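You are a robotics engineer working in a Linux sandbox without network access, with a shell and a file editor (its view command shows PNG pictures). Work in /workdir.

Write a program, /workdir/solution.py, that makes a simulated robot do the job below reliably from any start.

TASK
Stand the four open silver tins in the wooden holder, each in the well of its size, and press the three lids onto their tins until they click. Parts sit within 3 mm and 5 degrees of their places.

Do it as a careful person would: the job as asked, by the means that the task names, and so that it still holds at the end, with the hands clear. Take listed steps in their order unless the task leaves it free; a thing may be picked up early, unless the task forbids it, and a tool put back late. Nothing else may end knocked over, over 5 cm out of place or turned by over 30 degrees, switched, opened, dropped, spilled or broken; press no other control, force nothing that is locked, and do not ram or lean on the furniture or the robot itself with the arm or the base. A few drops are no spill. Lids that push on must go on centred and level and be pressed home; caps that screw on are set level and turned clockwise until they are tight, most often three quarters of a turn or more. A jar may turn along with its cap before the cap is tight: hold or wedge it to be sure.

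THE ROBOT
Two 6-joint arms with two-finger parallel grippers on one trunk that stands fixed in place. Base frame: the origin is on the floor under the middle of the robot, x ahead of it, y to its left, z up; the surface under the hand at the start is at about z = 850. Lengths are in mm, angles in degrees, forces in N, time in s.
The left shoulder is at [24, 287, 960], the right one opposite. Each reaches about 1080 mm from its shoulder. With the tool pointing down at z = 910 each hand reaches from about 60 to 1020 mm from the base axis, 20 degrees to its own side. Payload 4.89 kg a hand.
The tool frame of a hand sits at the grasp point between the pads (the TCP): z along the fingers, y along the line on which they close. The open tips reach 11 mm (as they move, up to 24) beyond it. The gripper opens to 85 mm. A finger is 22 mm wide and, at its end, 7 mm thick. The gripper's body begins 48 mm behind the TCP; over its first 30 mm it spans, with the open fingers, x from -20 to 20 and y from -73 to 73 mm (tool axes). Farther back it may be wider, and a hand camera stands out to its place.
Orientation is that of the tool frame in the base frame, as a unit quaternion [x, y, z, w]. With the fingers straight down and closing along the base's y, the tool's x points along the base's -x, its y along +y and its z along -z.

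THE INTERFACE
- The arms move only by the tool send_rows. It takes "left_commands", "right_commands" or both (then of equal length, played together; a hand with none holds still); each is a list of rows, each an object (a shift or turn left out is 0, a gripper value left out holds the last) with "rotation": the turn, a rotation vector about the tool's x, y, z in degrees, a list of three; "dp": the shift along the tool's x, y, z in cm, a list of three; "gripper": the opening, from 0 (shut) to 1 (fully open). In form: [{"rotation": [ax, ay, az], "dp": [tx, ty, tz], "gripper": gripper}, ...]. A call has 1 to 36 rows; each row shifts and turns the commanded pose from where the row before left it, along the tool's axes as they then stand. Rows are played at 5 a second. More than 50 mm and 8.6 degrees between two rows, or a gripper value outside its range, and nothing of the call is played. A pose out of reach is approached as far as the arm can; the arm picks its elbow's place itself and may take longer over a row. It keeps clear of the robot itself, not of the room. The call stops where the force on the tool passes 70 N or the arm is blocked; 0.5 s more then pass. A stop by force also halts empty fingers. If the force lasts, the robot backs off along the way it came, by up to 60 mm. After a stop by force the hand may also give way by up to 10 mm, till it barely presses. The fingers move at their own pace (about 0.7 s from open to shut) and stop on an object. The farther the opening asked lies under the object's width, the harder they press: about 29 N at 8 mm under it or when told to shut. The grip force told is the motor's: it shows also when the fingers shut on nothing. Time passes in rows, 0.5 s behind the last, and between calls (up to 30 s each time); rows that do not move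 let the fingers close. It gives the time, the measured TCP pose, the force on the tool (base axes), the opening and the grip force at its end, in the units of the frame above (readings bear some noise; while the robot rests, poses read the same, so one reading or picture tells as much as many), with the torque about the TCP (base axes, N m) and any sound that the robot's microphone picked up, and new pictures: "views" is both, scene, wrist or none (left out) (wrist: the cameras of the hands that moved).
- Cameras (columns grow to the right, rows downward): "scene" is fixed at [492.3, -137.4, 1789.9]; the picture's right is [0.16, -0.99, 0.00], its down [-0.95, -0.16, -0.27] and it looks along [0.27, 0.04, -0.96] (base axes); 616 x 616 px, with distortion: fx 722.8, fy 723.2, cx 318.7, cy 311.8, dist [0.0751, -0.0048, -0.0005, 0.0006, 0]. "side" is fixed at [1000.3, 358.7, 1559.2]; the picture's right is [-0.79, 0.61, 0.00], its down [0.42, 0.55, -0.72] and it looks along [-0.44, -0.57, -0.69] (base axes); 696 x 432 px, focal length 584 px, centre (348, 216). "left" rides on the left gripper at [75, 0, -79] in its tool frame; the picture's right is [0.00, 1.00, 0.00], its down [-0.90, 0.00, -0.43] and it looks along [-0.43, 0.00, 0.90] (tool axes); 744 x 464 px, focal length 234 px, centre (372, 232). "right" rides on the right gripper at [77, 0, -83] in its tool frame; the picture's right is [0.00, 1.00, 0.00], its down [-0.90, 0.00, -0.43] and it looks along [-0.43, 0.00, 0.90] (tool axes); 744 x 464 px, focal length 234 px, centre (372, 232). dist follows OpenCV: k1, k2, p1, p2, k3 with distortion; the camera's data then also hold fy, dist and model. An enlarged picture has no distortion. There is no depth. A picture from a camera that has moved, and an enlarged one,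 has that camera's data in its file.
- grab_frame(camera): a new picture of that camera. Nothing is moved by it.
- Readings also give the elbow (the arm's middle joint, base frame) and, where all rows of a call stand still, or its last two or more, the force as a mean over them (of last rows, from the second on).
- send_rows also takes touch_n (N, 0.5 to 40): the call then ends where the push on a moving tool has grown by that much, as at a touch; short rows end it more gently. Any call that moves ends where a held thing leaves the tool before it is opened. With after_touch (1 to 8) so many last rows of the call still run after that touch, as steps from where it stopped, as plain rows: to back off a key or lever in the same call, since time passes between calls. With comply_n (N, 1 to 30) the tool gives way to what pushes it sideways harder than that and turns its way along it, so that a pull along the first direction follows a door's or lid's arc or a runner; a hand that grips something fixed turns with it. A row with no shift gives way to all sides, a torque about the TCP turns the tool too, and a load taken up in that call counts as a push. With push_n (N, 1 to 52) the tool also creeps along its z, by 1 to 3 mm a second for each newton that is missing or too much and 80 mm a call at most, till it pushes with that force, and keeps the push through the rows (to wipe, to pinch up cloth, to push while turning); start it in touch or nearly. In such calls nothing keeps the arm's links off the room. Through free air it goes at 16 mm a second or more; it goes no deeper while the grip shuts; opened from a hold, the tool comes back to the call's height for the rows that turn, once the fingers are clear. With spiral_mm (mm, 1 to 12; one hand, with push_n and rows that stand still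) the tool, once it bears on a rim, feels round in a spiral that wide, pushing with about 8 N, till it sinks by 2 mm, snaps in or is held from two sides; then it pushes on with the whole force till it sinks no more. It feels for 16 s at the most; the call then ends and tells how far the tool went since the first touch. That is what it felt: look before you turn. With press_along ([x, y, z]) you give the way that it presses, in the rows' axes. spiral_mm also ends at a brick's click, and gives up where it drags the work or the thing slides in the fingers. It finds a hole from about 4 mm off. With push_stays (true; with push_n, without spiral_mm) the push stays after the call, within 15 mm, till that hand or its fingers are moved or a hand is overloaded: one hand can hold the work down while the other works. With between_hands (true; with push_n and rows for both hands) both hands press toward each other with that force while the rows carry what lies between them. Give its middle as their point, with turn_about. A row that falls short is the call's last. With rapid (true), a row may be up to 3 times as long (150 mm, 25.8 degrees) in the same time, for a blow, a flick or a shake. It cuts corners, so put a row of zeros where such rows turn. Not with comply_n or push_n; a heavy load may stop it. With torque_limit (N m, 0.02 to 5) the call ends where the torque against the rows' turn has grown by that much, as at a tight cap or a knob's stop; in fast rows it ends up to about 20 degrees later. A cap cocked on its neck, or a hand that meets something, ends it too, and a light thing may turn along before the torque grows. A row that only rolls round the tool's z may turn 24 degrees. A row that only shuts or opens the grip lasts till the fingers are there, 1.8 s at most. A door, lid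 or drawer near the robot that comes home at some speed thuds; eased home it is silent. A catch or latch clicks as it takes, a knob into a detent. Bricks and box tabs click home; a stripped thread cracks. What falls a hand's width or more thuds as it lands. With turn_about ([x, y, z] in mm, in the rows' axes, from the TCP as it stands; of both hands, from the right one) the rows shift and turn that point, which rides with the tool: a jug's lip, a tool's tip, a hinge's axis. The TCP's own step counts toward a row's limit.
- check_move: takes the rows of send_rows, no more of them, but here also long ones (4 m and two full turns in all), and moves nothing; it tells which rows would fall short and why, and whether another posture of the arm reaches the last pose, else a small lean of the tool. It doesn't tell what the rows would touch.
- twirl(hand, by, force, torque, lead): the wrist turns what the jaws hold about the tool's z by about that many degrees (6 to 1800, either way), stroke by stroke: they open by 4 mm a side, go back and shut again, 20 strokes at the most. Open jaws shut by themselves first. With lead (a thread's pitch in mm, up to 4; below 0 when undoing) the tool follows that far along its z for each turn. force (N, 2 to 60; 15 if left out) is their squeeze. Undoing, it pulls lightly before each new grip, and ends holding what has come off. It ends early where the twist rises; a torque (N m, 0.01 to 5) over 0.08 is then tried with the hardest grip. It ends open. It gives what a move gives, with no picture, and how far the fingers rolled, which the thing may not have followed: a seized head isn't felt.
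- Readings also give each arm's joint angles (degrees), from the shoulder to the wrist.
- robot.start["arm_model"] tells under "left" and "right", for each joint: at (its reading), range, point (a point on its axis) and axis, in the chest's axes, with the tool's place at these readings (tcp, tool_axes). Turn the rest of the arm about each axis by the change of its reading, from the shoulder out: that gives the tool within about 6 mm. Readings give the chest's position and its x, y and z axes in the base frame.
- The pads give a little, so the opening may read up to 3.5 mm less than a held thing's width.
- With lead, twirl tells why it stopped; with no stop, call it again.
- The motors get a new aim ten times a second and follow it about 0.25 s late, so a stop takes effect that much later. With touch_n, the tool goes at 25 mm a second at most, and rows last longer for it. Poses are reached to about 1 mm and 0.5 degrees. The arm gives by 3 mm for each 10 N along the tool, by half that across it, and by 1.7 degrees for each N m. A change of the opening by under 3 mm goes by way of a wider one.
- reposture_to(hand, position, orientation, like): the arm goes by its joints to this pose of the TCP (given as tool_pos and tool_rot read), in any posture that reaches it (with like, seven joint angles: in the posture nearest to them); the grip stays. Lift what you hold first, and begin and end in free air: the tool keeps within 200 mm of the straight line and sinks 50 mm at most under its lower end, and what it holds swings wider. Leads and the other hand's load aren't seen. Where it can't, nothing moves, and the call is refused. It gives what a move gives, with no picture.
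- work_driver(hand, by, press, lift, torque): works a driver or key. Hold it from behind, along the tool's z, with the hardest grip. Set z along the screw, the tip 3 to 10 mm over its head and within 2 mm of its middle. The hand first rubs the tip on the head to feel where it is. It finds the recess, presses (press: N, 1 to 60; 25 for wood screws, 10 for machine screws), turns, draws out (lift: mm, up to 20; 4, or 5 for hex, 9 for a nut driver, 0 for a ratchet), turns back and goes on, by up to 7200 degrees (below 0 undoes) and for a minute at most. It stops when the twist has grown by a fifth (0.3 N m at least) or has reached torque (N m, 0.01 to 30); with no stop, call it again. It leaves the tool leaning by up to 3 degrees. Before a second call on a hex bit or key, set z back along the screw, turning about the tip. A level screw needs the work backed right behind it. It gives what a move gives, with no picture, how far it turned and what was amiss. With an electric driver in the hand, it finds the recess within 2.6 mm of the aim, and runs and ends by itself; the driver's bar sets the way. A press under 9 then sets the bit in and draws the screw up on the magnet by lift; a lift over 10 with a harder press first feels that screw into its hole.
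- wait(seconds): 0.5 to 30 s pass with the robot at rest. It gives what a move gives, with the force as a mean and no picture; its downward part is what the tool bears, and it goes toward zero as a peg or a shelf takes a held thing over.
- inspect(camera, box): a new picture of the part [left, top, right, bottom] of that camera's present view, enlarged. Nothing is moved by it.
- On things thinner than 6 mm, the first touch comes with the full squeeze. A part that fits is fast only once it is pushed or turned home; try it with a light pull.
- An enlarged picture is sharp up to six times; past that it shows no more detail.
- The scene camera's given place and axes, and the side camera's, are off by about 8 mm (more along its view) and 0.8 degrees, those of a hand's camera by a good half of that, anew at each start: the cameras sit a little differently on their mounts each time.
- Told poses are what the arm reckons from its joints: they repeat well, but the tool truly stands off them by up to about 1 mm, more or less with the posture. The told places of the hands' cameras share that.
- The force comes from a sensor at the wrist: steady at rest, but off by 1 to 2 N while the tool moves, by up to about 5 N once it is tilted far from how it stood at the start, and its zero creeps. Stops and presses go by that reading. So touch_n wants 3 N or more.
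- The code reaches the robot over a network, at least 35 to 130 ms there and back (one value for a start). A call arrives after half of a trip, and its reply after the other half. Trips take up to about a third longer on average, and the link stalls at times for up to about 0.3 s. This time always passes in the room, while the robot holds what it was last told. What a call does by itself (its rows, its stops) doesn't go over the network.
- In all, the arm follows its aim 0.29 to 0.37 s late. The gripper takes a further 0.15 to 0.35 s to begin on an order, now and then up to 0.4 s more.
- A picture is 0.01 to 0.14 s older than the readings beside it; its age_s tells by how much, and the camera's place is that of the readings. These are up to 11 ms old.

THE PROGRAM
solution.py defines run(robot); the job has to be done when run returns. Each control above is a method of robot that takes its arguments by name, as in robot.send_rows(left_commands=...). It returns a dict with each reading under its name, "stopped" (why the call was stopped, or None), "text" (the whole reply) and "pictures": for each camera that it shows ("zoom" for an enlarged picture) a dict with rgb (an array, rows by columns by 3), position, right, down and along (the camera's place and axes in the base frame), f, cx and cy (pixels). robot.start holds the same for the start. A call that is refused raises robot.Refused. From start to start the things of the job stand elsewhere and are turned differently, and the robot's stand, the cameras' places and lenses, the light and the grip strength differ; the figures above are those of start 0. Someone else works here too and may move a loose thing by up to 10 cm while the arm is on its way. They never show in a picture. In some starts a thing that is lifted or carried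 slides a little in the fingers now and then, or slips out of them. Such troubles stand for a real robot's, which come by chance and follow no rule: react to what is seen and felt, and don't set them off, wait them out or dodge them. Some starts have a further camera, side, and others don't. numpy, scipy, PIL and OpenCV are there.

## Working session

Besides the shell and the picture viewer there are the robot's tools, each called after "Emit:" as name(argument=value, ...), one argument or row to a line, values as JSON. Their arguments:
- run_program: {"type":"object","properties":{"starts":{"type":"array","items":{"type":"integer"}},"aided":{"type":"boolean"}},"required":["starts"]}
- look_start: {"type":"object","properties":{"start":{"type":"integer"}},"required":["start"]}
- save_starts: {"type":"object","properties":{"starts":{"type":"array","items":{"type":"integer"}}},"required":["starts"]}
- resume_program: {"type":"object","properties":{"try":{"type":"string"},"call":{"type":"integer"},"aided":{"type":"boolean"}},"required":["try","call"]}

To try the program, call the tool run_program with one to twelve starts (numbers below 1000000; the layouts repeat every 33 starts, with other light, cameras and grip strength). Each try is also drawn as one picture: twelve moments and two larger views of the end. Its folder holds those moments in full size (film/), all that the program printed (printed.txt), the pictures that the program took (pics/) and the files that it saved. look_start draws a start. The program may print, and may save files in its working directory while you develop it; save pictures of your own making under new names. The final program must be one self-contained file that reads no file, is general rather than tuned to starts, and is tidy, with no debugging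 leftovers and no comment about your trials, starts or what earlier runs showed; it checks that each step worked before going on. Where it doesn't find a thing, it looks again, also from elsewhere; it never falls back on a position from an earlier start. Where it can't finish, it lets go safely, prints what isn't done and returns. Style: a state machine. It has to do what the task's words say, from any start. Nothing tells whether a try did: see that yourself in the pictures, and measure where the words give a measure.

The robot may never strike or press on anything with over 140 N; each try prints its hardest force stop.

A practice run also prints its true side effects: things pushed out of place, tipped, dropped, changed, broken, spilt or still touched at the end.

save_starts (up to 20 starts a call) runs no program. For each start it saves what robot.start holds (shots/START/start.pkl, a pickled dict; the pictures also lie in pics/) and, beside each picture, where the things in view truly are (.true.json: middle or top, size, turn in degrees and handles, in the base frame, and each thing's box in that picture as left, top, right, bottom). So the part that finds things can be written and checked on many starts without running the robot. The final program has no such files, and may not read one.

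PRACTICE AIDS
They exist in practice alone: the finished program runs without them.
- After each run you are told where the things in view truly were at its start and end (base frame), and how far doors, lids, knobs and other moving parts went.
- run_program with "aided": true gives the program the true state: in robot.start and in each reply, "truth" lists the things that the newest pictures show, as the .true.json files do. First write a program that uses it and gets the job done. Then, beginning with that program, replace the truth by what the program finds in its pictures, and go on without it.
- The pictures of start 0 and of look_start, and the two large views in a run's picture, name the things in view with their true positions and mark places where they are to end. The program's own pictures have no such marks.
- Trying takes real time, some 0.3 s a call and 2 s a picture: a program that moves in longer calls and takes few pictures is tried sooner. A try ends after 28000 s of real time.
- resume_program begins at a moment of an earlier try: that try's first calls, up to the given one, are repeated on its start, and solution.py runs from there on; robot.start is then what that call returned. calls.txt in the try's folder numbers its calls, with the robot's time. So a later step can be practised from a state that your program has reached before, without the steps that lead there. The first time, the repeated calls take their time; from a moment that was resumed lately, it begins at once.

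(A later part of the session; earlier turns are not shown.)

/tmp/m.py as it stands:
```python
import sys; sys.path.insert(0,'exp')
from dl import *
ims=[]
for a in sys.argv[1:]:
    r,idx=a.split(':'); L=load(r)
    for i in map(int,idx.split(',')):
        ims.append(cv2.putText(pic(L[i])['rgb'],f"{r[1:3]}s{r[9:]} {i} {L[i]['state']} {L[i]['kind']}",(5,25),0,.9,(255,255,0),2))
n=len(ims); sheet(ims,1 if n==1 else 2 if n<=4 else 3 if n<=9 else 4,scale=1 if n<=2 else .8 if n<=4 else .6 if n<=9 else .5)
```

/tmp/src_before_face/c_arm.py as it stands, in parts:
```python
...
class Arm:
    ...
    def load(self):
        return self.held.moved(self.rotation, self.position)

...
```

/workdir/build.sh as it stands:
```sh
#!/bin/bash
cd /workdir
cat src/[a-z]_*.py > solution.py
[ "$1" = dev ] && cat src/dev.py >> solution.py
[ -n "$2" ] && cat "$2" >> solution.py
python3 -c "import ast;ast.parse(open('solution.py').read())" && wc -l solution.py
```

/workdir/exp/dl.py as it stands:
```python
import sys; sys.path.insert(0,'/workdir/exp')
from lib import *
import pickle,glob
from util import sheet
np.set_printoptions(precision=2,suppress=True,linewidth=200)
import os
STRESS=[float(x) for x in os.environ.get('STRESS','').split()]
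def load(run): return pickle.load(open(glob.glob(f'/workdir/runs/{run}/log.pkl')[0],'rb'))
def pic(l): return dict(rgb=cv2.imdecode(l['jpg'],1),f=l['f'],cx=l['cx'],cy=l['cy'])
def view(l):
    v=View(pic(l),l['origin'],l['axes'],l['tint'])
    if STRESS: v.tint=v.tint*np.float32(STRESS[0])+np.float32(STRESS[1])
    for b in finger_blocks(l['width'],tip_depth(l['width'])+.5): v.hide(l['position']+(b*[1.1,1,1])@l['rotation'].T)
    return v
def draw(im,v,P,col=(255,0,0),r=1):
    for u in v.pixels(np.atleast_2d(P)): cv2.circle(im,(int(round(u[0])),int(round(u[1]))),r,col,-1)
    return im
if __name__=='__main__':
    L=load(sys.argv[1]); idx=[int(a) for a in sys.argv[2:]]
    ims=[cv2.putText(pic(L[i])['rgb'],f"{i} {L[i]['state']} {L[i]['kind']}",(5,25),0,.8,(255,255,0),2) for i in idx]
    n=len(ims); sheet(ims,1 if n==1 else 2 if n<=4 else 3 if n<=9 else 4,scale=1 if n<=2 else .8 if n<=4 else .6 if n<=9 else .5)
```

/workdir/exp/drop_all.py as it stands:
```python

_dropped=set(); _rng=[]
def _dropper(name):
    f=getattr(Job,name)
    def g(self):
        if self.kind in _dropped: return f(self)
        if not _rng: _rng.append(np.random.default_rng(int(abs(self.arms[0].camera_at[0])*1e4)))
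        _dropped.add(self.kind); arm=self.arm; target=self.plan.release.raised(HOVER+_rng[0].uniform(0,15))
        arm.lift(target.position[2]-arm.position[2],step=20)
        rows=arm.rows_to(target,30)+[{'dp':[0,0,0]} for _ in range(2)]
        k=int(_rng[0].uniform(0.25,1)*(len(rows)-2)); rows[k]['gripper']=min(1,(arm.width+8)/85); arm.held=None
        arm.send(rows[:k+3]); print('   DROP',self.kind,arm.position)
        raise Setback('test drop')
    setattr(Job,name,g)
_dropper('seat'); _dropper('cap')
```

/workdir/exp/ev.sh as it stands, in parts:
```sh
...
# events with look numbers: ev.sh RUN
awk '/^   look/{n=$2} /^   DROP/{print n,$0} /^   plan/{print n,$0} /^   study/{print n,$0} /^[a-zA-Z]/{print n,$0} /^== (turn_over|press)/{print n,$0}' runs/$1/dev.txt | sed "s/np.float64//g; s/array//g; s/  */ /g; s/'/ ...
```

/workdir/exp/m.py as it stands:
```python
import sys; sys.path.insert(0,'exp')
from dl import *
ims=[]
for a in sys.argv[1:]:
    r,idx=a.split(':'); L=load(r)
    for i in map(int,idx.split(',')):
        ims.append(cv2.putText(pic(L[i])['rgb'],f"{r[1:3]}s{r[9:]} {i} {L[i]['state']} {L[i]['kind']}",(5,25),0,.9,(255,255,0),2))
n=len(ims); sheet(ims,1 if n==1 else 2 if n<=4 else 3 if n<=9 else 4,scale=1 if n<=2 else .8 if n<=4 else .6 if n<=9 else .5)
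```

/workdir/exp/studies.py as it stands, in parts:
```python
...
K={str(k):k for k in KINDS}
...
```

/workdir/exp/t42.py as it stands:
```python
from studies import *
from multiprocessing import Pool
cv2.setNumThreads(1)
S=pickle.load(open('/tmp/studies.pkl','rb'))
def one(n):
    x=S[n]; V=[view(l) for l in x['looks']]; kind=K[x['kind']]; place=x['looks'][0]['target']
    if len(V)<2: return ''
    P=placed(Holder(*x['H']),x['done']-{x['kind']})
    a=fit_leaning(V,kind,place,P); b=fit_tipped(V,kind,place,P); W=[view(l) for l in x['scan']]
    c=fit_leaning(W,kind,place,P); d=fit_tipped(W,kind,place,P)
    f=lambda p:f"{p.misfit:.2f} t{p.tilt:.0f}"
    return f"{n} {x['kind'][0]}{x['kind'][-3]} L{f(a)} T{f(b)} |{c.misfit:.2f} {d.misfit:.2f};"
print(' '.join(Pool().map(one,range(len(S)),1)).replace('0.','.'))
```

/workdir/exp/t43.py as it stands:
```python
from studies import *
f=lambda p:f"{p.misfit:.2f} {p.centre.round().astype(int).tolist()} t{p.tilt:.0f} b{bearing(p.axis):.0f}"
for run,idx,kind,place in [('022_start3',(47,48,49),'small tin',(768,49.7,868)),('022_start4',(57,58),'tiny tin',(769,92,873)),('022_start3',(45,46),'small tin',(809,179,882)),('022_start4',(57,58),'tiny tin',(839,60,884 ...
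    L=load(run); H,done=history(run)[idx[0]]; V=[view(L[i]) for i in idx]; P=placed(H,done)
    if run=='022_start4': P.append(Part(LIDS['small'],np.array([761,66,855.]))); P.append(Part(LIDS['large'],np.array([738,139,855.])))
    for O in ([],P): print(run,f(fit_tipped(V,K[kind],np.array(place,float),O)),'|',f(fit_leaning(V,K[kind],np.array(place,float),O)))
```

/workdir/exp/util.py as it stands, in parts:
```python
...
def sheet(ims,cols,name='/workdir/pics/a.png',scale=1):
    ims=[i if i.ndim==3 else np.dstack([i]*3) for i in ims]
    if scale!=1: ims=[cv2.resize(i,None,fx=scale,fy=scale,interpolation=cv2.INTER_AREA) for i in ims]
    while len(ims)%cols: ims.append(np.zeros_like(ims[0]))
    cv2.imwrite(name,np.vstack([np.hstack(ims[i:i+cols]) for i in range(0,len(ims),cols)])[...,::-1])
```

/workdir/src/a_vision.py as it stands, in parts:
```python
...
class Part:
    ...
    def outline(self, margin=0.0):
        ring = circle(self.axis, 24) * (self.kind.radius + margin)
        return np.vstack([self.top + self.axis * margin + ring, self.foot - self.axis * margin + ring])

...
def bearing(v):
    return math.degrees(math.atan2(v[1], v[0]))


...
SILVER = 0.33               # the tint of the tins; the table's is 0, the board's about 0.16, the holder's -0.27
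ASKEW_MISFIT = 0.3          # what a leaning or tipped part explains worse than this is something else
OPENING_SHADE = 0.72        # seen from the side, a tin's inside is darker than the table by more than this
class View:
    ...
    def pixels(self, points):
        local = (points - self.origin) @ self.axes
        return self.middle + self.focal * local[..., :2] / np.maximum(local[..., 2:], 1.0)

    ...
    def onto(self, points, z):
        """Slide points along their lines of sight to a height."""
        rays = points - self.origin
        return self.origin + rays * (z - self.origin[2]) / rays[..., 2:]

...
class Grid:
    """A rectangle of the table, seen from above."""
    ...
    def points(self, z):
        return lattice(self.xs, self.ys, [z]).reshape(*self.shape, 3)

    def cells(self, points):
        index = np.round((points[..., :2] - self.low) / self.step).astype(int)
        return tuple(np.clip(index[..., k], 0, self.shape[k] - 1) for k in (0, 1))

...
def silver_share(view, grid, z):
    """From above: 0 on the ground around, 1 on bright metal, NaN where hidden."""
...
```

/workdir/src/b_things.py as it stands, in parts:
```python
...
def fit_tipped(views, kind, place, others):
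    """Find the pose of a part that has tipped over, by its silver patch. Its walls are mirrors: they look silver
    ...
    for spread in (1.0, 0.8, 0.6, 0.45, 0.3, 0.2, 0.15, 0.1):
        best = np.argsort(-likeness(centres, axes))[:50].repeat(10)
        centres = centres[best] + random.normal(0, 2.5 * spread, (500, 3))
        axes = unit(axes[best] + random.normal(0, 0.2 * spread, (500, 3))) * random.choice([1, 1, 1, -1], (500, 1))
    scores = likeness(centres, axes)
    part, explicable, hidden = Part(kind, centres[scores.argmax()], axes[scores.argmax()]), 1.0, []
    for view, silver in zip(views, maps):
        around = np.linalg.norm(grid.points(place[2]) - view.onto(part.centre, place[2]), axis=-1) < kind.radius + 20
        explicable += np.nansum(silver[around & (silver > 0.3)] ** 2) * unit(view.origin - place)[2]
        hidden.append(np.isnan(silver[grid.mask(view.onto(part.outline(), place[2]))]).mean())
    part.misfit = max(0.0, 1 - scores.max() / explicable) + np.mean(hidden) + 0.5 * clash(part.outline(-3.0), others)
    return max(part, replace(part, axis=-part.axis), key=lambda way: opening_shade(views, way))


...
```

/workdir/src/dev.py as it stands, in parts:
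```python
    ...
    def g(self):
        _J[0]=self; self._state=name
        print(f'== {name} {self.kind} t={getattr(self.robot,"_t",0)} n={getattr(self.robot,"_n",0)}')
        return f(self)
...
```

```bash
cd /workdir; for r in 023_start3 023_start16; do echo $r; awk '/^   look/{n=$2} /^== /{s=$2} /^   fit/&&$NF<0.45&&$5!="[1"{print n,s,$0} /^   plan/{print n,$0} /^   study/{print n,$0} /^[a-zA-Z]/{print n,$0}' runs/$r/dev.txt | sed "s/np.float64//g; s/array//g; s/  */ /g; s/'//g; s/fit fit_//" | head -22; done; python3 exp/m.py 023_start3:13,14,15,16 023_start16:15,16,17,18,19
```

```text
023_start3
9 plan [665.2 -45.9 872.5] tilt 0 brg 0 (left, ([665.2, -45.9, 896.6]), -30, 0, ([740.3, 183.6, 898.1]), -10, 0, TO_GOAL, 0.0)
11 seat (tiny tin): test drop
13 locate tipped tiny tin [727.4 32.4 868.1] [730.8 30.5 864.3] 119 0.28
15 locate tipped tiny tin [727.2 32.7 868.5] [728.3 31.5 863.8] 72 0.28
18 study [728.3 31.5 863.8] None
20 locate tipped tiny tin [726.4 32.5 869.3] [730. 30.5 865. ] 60 0.28
24 locate tipped tiny tin [725.9 32.9 869.4] [726.7 23.8 865.6] 123 0.32
24 locate tipped tiny tin [886.3 324.2 862.3] [887.1 322.3 864.1] 149 0.42
24 locate tipped tiny tin [ 918.3 -204.2 862.9] [ 911.2 -195.3 863.8] 150 0.1
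36 locate tipped tiny tin [ 908.8 -186.3 864.2] [ 911.5 -197.3 866.5] 143 0.38
36 locate tipped tiny tin [ 890.1 -172.7 905.4] [ 897.3 -186.7 902. ] 148 0.41
38 locate tipped tiny tin [887. 324.6 859.2] [889.7 324.7 864.8] 134 0.35
40 locate tipped tiny tin [886.5 324.5 862.5] [890.1 323.8 865.2] 137 0.35
43 study [890.1 323.8 865.2] None
43 search (tiny tin): it cant be found
47 plan [800.4 -57. 872.5] tilt 0 brg 0 (right, ([800.4, -57. , 896. ]), 20, 0, ([737.8, 110.1, 897.5]), 30, 0, TO_GOAL, 0.0)
49 seat (small tin): test drop
53 plan [749.8 76. 882.5] tilt 0 brg 0 (right, ([749.8, 76. , 906. ]), 30, 0, ([739. , 110.6, 897.5]), 30, 0, TO_GOAL, 0.1)
60 plan [728.8 -34.8 871.5] tilt 0 brg 0 (left, ([728.8, -34.8, 895.1]), -30, 0, ([810. , 180.3, 896.6]), -10, 0, TO_GOAL, 0.1)
62 seat (medium tin): test drop
66 plan [770. 74. 881.5] tilt 0 brg 0 (left, ([770. , 74. , 905.1]), -30, 0, ([810.8, 181.7, 896.6]), -10, 0, TO_GOAL, 0.2)
73 plan [ 769.8 -164.5 874. ] tilt 0 brg 0 (left, ([ 770.9, -165.1, 894.3]), -30, 8, ([811. , 109.4, 895.8]), -40, 8, TO_GOAL, 2.6)
023_start16
9 plan [ 731.6 -174.7 872.5] tilt 0 brg 0 (left, ([ 732.8, -176.7, 897.4]), -60, 4, ([841.6, 181.9, 898.9]), -10, 4, TO_GOAL, 1.0)
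11 seat (tiny tin): test drop
13 locate tipped tiny tin [917.2 28.7 873.7] [919.5 30.2 864.1] 82 0.19
15 locate tipped tiny tin [917.8 28.4 874.1] [919.7 30.1 863.8] 79 0.15
17 study [919.7 30.1 863.8] (tiny tin, ([919.8, 27.2, 863.2]), 97, 71, 0.22)
17 plan [919.8 27.2 863.2] tilt 97 brg 71 None
17 pick (tiny tin): no hand can get at it
19 locate tipped tiny tin [917.9 28.8 874.9] [919.5 26.1 863.6] 102 0.2
21 locate tipped tiny tin [915.8 28.8 876.8] [918.4 26.6 864.2] 79 0.21
23 study [918.4 26.6 864.2] (tiny tin, ([919.4, 27.7, 863. ]), 97, 70, 0.22)
23 plan [919.4 27.7 863. ] tilt 97 brg 70 None
23 pick (tiny tin): no hand can get at it
27 plan [866.3 -74.1 872.5] tilt 0 brg 0 (right, ([867.2, -74. , 898. ]), 10, 14, ([840. , 110. , 899.5]), 30, 14, TO_GOAL, 6.7)
29 seat (small tin): test drop
33 plan [857.2 48.7 860.5] tilt 0 brg 0 (left, ([857.2, 48.7, 884. ]), -90, 0, ([838.9, 109.9, 897.5]), -10, 0, TO_GOAL, 2.3)
40 plan [767.7 -61.2 871.5] tilt 0 brg 0 (left, ([767. , -60.8, 895.6]), -30, 2, ([910.1, 181.9, 897.1]), -10, 2, TO_GOAL, 0.2)
42 seat (medium tin): test drop
49 plan [ 825.3 -171.9 874. ] tilt 0 brg 0 (left, ([ 825.9, -172.2, 895.5]), -30, 20, ([911.1, 108.6, 897. ]), -30, 20, TO_GOAL, 13.6)
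51 seat (large tin): test drop
53 locate tipped large tin [1004.6 -214.4 888.4] [ 997.9 -214.2 877. ] 111 0.41
53 locate tipped large tin [897.9 48.8 884.7] [900.6 53.6 870.5] 150 0.0
53 locate leaning large tin [897.9 48.8 884.7] [898. 54.1 873.2] 149 -0.08
```

View /workdir/pics/a.png

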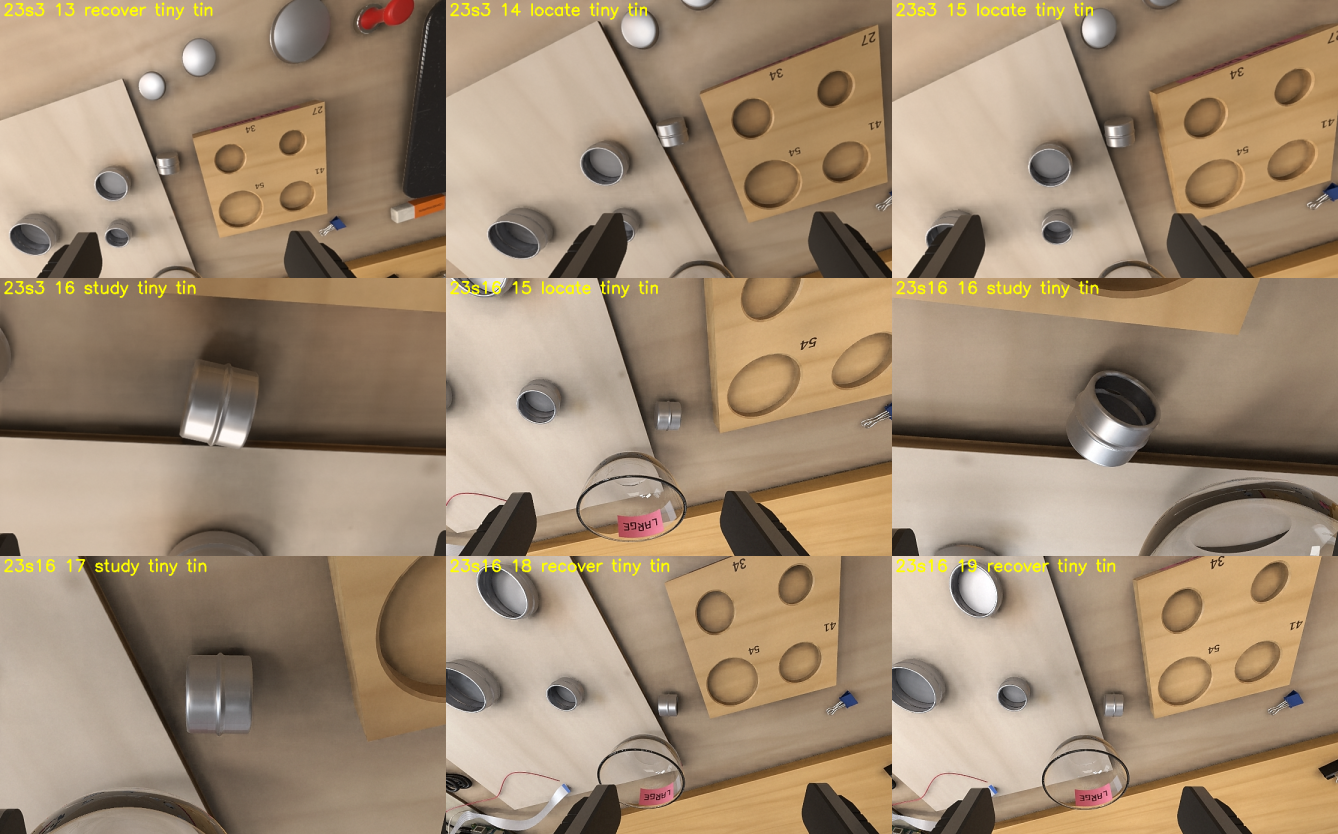

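```bash
cd /workdir; cat > exp/t44.py <<'EOF'
from studies import *
ims=[]
f=lambda p:f"{p.misfit:.2f} {p.centre.round().astype(int).tolist()} t{p.tilt:.0f} b{bearing(p.axis):.0f}"
for run,idx,kind,place in [('023_start3',(16,17,18),'tiny tin',(728.3,31.5,863.8)),('023_start3',(14,15),'tiny tin',(727.2,32.7,868.5))]:
    L=load(run); V=[view(L[i]) for i in idx]; place=np.array(place,float); g=Grid(place[:2]-45,place[:2]+45,.5)
    p=fit_tipped(V,K[kind],place,[]); print(f(p))
    for v,i in zip(V,idx):
        s=silver_share(v,g,place[2]); m=np.clip(np.minimum(s,(2.6-s)/.6),0,1)
        im=np.dstack([np.nan_to_num(m)*255]*3); im[np.isnan(m)]=(0,0,120)
        px=v.pixels(g.points(place[2])).astype(np.float32); rgb=cv2.remap(pic(L[i])['rgb'],px[...,0],px[...,1],1)
        im[g.cells(v.onto(p.outline(),place[2]))]=(255,0,0)
        ims.append(cv2.resize(np.vstack([rgb,im.astype(np.uint8)]),None,fx=1.5,fy=1.5))
sheet(ims,5,scale=1)
EOF
python3 exp/t44.py; grep -m3 "   cal" runs/023_start3/dev.txt
```

```text
0.35 [727, 32, 863] t84 b-12
0.28 [729, 30, 864] t112 b166
   cal right [  6.3  -5.2 -10.3] [0.26, -0.11, 0.37] -0.29
   cal left [-4.3 -3.8  6.8] [-0.25, 0.12, 0.35] -0.35
   call 28 left {'touch_n': 4.0} [665.5, -46.3, 896.9] F [0.4, 0.9, -0.2] w 36.7   []
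```

View /workdir/pics/a.png

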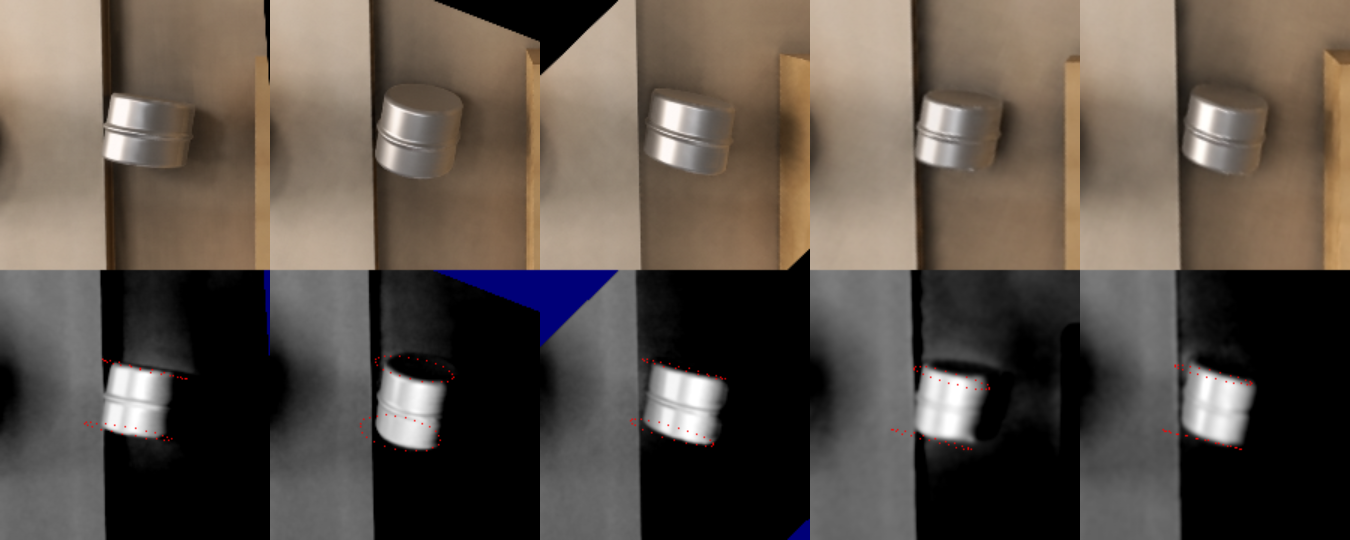

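```bash
cd /workdir; sed -i 's/silver > 0.3)\]/silver > 0.5)]/' src/b_things.py; python3 exp/studies.py '021_*' '016_*' '017_*' '013_*' '022_*' '023_*' > /tmp/studies.txt; wc -l /tmp/studies.txt; tail -n +54 /tmp/studies.txt | sed 's/  */ /g; s/\. / /g; s/start//' | cut -c1-60 | paste - - ; python3 exp/t43.py | head -4; time python3 exp/t42.py
```

```text
93 /tmp/studies.txt
53 022_10 16 large tin 3 [913 -42 875.] [ 38 -88.] 0	54 022_10 77 large lid 3 [866 37 881.] [-10 -8.] 4
55 022_10 95 small lid 3 [906 81 885.] [31 38.] 5	56 022_10 100 small lid 3 [794 10 867.] [-81 -33.] 5
57 022_2 36 medium tin 3 [793 91 889.] [19 -5.] 1	58 022_2 82 large lid 3 [ 982 -477 861.] [ 207 -573.] 4
59 022_2 102 small lid 3 [723 64 883.] [-52 -31.] 5	60 022_3 29 medium tin 3 [771 63 867.] [ -4 -83.] 1
61 022_3 47 small tin 3 [768 50 868.] [ -7 -96.] 2	62 022_3 54 small tin 3 [809 179 862.] [35 34.] 2
63 022_3 130 large lid 3 [744 140 881.] [-31 -5.] 3	64 022_4 29 medium tin 3 [871 -21 865.] [ -4 -117.] 1
65 022_4 59 tiny tin 3 [838 61 860.] [-37 -34.] 2	66 022_4 82 tiny tin 2 [988 275 865.] [114 179.] 2
67 022_4 150 large lid 3 [891 67 886.] [ 17 -30.] 3	68 022_4 168 small lid 3 [906 133 884.] [32 38.] 4
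69 022_4 177 small lid 3 [790 61 865.] [-86 -34.] 4	70 022_4 213 small lid 3 [846 62 869.] [-29 -33.] 4
71 022_5 69 large lid 3 [834 35 883.] [-41 -12.] 4	72 022_5 97 tiny lid 3 [791 1 864.] [-84 -46.] 5
73 023_16 16 tiny tin 2 [920 30 864.] [ 44 -116.] 0	74 023_16 56 large tin 3 [898 54 874.] [ 22 -92.] 2
75 023_16 67 tiny tin 2 [945 15 865.] [ 69 -130.] 2	76 023_16 122 large lid 3 [871 126 890.] [ -4 -20.] 3
77 023_18 16 tiny tin 3 [710 73 864.] [ -64 -122.] 0	78 023_18 21 tiny tin 3 [542 -3 864.] [-233 -198.] 0
79 023_18 32 small tin 3 [762 98 866.] [-13 -98.] 0	80 023_18 100 small lid 3 [737 160 884.] [-38 -35.] 5
81 023_21 64 large lid 3 [887 125 887.] [ 12 -21.] 4	82 023_21 82 small lid 3 [826 111 884.] [-50 -34.] 5
83 023_3 16 tiny tin 3 [728 31 864.] [ -47 -114.] 0	84 023_3 41 tiny tin 3 [890 324 865.] [116 178.] 0
85 023_3 80 large tin 3 [803 60 877.] [ 28 -87.] 2	86 023_3 129 large lid 3 [ 680 -610 859.] [ -94 -757.] 3
87 023_3 146 large lid 3 [790 125 886.] [ 16 -21.] 3	88 023_3 164 small lid 3 [806 183 888.] [32 37.] 4
89 023_3 169 small lid 3 [695 106 867.] [-81 -39.] 4	90 023_4 69 small lid 3 [824 60 885.] [-51 -35.] 5
91 023_4 87 tiny lid 3 [839 131 883.] [-36 36.] 6	92 023_7 55 large tin 3 [805 -60 868.] [ 31 -106.] 3
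022_start3 0.16 [769, 47, 866] t98 b85 | 1.03 [765, 55, 866] t51 b-64
022_start3 0.16 [769, 47, 866] t98 b85 | 1.03 [765, 55, 866] t51 b-64
022_start4 0.46 [761, 69, 870] t117 b-104 | 0.47 [764, 99, 866] t56 b-37
022_start4 0.12 [769, 95, 863] t84 b-108 | 0.47 [763, 97, 867] t55 b-28
0 lt L-.07 t3 T.00 t175 |.04 .00; 1 ll L.81 t141 T.29 t39 |1.00 .20; 2 sl L1.11 t35 T.00 t59 |1.05 .00; 3 ll L-.10 t14 T.12 t12 |-.09 .07;  5 mt L.99 t54 T.00 t95 |1.00 .00; 6 ll L-.09 t14 T.45 t13 |-.04 .24; 7 sl L.95 t152 T.00 t59 |.94 .00; 8 mt L-.09 t1 T.87 t7 |-.07 1.42; 9 lt L.18 t2 T.05 t158 |.23 .04; 10 lt L.31 t21 T.23 t176 |-.02 .09; 11 lt L-.04 t21 T.00 t165 |-.02 .00; 12 ll L.00 t23 T.60 t51 |.11 .63; 13 sl L-.10 t29 T.62 t50 |-.06 .84; 14 sl L-.01 t18 T.09 t35 |.20 .03; 15 sl L.64 t145 T.02 t150 |.42 .00; 16 st L.48 t5 T.04 t167 |.37 .00; 17 st L.43 t5 T.02 t13 |.36 .03;   20 sl L.83 t19 T.00 t53 |.33 .00; 21 ll L-.00 t22 T.71 t20 |-.05 .68; 22 sl L.25 t27 T.37 t31 |.32 .43; 23 sl L.14 t28 T.81 t50 |.17 .53; 24 tl L.87 t144 T1.04 t34 |.69 1.13; 25 sl L1.20 t29 T1.53 t49 |1.10 2.47; 26 st L.80 t45 T.06 t109 |.82 .00; 27 ll L-.08 t15 T.32 t14 |.00 .30; 28 sl L-.09 t31 T1.50 t20 |-.09 1.89; 29 ll L.87 t155 T.32 t40 |1.00 .20; 30 ll L.90 t26 T.32 t39 |.94 .20; 31 ll L.85 t25 T.39 t41 |1.03 .27;  33 ll L.86 t24 T.31 t37 |1.02 .18; 34 tt L-.02 t43 T.00 t40 |.00 .02; 35 tt L.75 t51 T.00 t80 |.61 .00; 36 tt L.68 t45 T.00 t80 |.60 .00; 37 st L-.02 t9 T.00 t4 |-.00 .00; 38 tt L.53 t42 T.03 t92 |.33 .01; 39 tt L.77 t57 T.03 t90 |.55 .00; 40 tt L.50 t39 T.00 t92 |.31 .00; 41 tt L.59 t45 T.07 t89 |.46 .05; 42 tt L.55 t57 T.00 t91 |.40 .00; 43 tt L.52 t50 T.02 t89 |.38 .00; 44 tt L.56 t30 T.00 t89 |.33 .00; 45 tt L-.07 t39 T.02 t38 |-.05 .04; 46 st L-.02 t9 T.00 t7 |-.01 .00; 47 tt L.51 t39 T.04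 t91 |.35 .02; 48 tl L-.06 t120 T.18 t87 |-.03 .12; 49 tt L.69 t50 T.02 t91 |.34 .02; 50 st L1.01 t67 T.25 t130 |.89 .16; 51 tt L.58 t43 T.03 t91 |.46 .02; 52 tt L.66 t66 T.05 t89 |.45 .04; 53 lt L.26 t38 T.12 t144 |-.06 .07; 54 ll L-.06 t14 T.44 t15 |-.08 .48; 55 sl L.69 t132 T2.88 t45 |.16 2.57; 56 sl L1.00 t155 T.00 t58 |.95 .00; 57 mt L.06 t39 T.61 t21 |.10 .54; 58 ll L.44 t174 T.36 t172 |.42 .36; 59 sl L-.07 t26 T.74 t21 |-.02 .65; 60 mt L.11 t54 T.23 t144 |.22 .19; 61 st L1.04 t50 T.16 t87 |.96 .07; 62 st L.70 t53 T1.69 t89 |.52 1.64; 63 ll L-.09 t15 T.04 t15 |-.09 .01; 64 mt L.11 t160 T.07 t153 |-.00 .05; 65 tt L.60 t72 T2.88 t159 |.48 2.86; 66 tt L1.01 t112 T.37 t145 |.81 .21; 67 ll L-.07 t24 T.74 t22 |.01 .75; 68 sl L.66 t140 T3.31 t19 |.14 2.66; 69 sl L.17 t42 T.33 t53 |.10 .30; 70 sl L.53 t138 T2.49 t92 |.34 2.60; 71 ll L-.09 t15 T.34 t16 |-.06 .61; 72 tl L.81 t160 T.04 t59 |.67 .00; 73 tt L.70 t27 T.15 t97 |.65 .10; 74 lt L-.07 t149 T.14 t151 |-.08 .09; 75 tt L.61 t22 T.18 t97 |.47 .03; 76 ll L.01 t4 T.47 t15 |.10 .51; 77 tt L.71 t35 T.00 t85 |.53 .00; 78 tt L.70 t44 T.00 t83 |.61 .00; 79 st L1.04 t48 T.14 t102 |.90 .06; 80 sl L-.01 t21 T1.65 t70 |.09 1.58; 81 ll L-.01 t23 T.56 t21 |.15 .59; 82 sl L-.09 t32 T.74 t50 |-.04 .77; 83 tt L.67 t46 T.06 t82 |.52 .00; 84 tt L1.10 t118 T.38 t134 |.81 .27; 85 lt L-.10 t40 T.12 t144 |-.08 .10; 86 ll L.92 t157 T.41 t11 |.84 .37; 87 ll L.01 t25 T.61 t51 |.18 .61; 88 sl L.82 t178 T2.61 t81 |.16 2.70; 89 sl L1.12 t38 T.00 t62 |1.14 .00; 90 sl L-.09 t30 T.76 t19 |-.05 .63; 91 tl L.09 t20 T1.58 t89 |.18 1.55; 92 lt L-.09 t13 T.08 t170 |-.04 .08;
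real	1m49.141s
user	3m15.789s
sys	0m7.467s
```

```bash
cd /workdir; sed -i 's/^ASKEW_MISFIT = 0.3   /ASKEW_MISFIT = 0.27  /' src/a_vision.py; grep -n "^ASKEW" src/a_vision.py; ./build.sh dev exp/drop_all.py
```

```text
192:ASKEW_MISFIT = 0.27         # what a leaning or tipped part explains worse than this is something else
1659 solution.py
```

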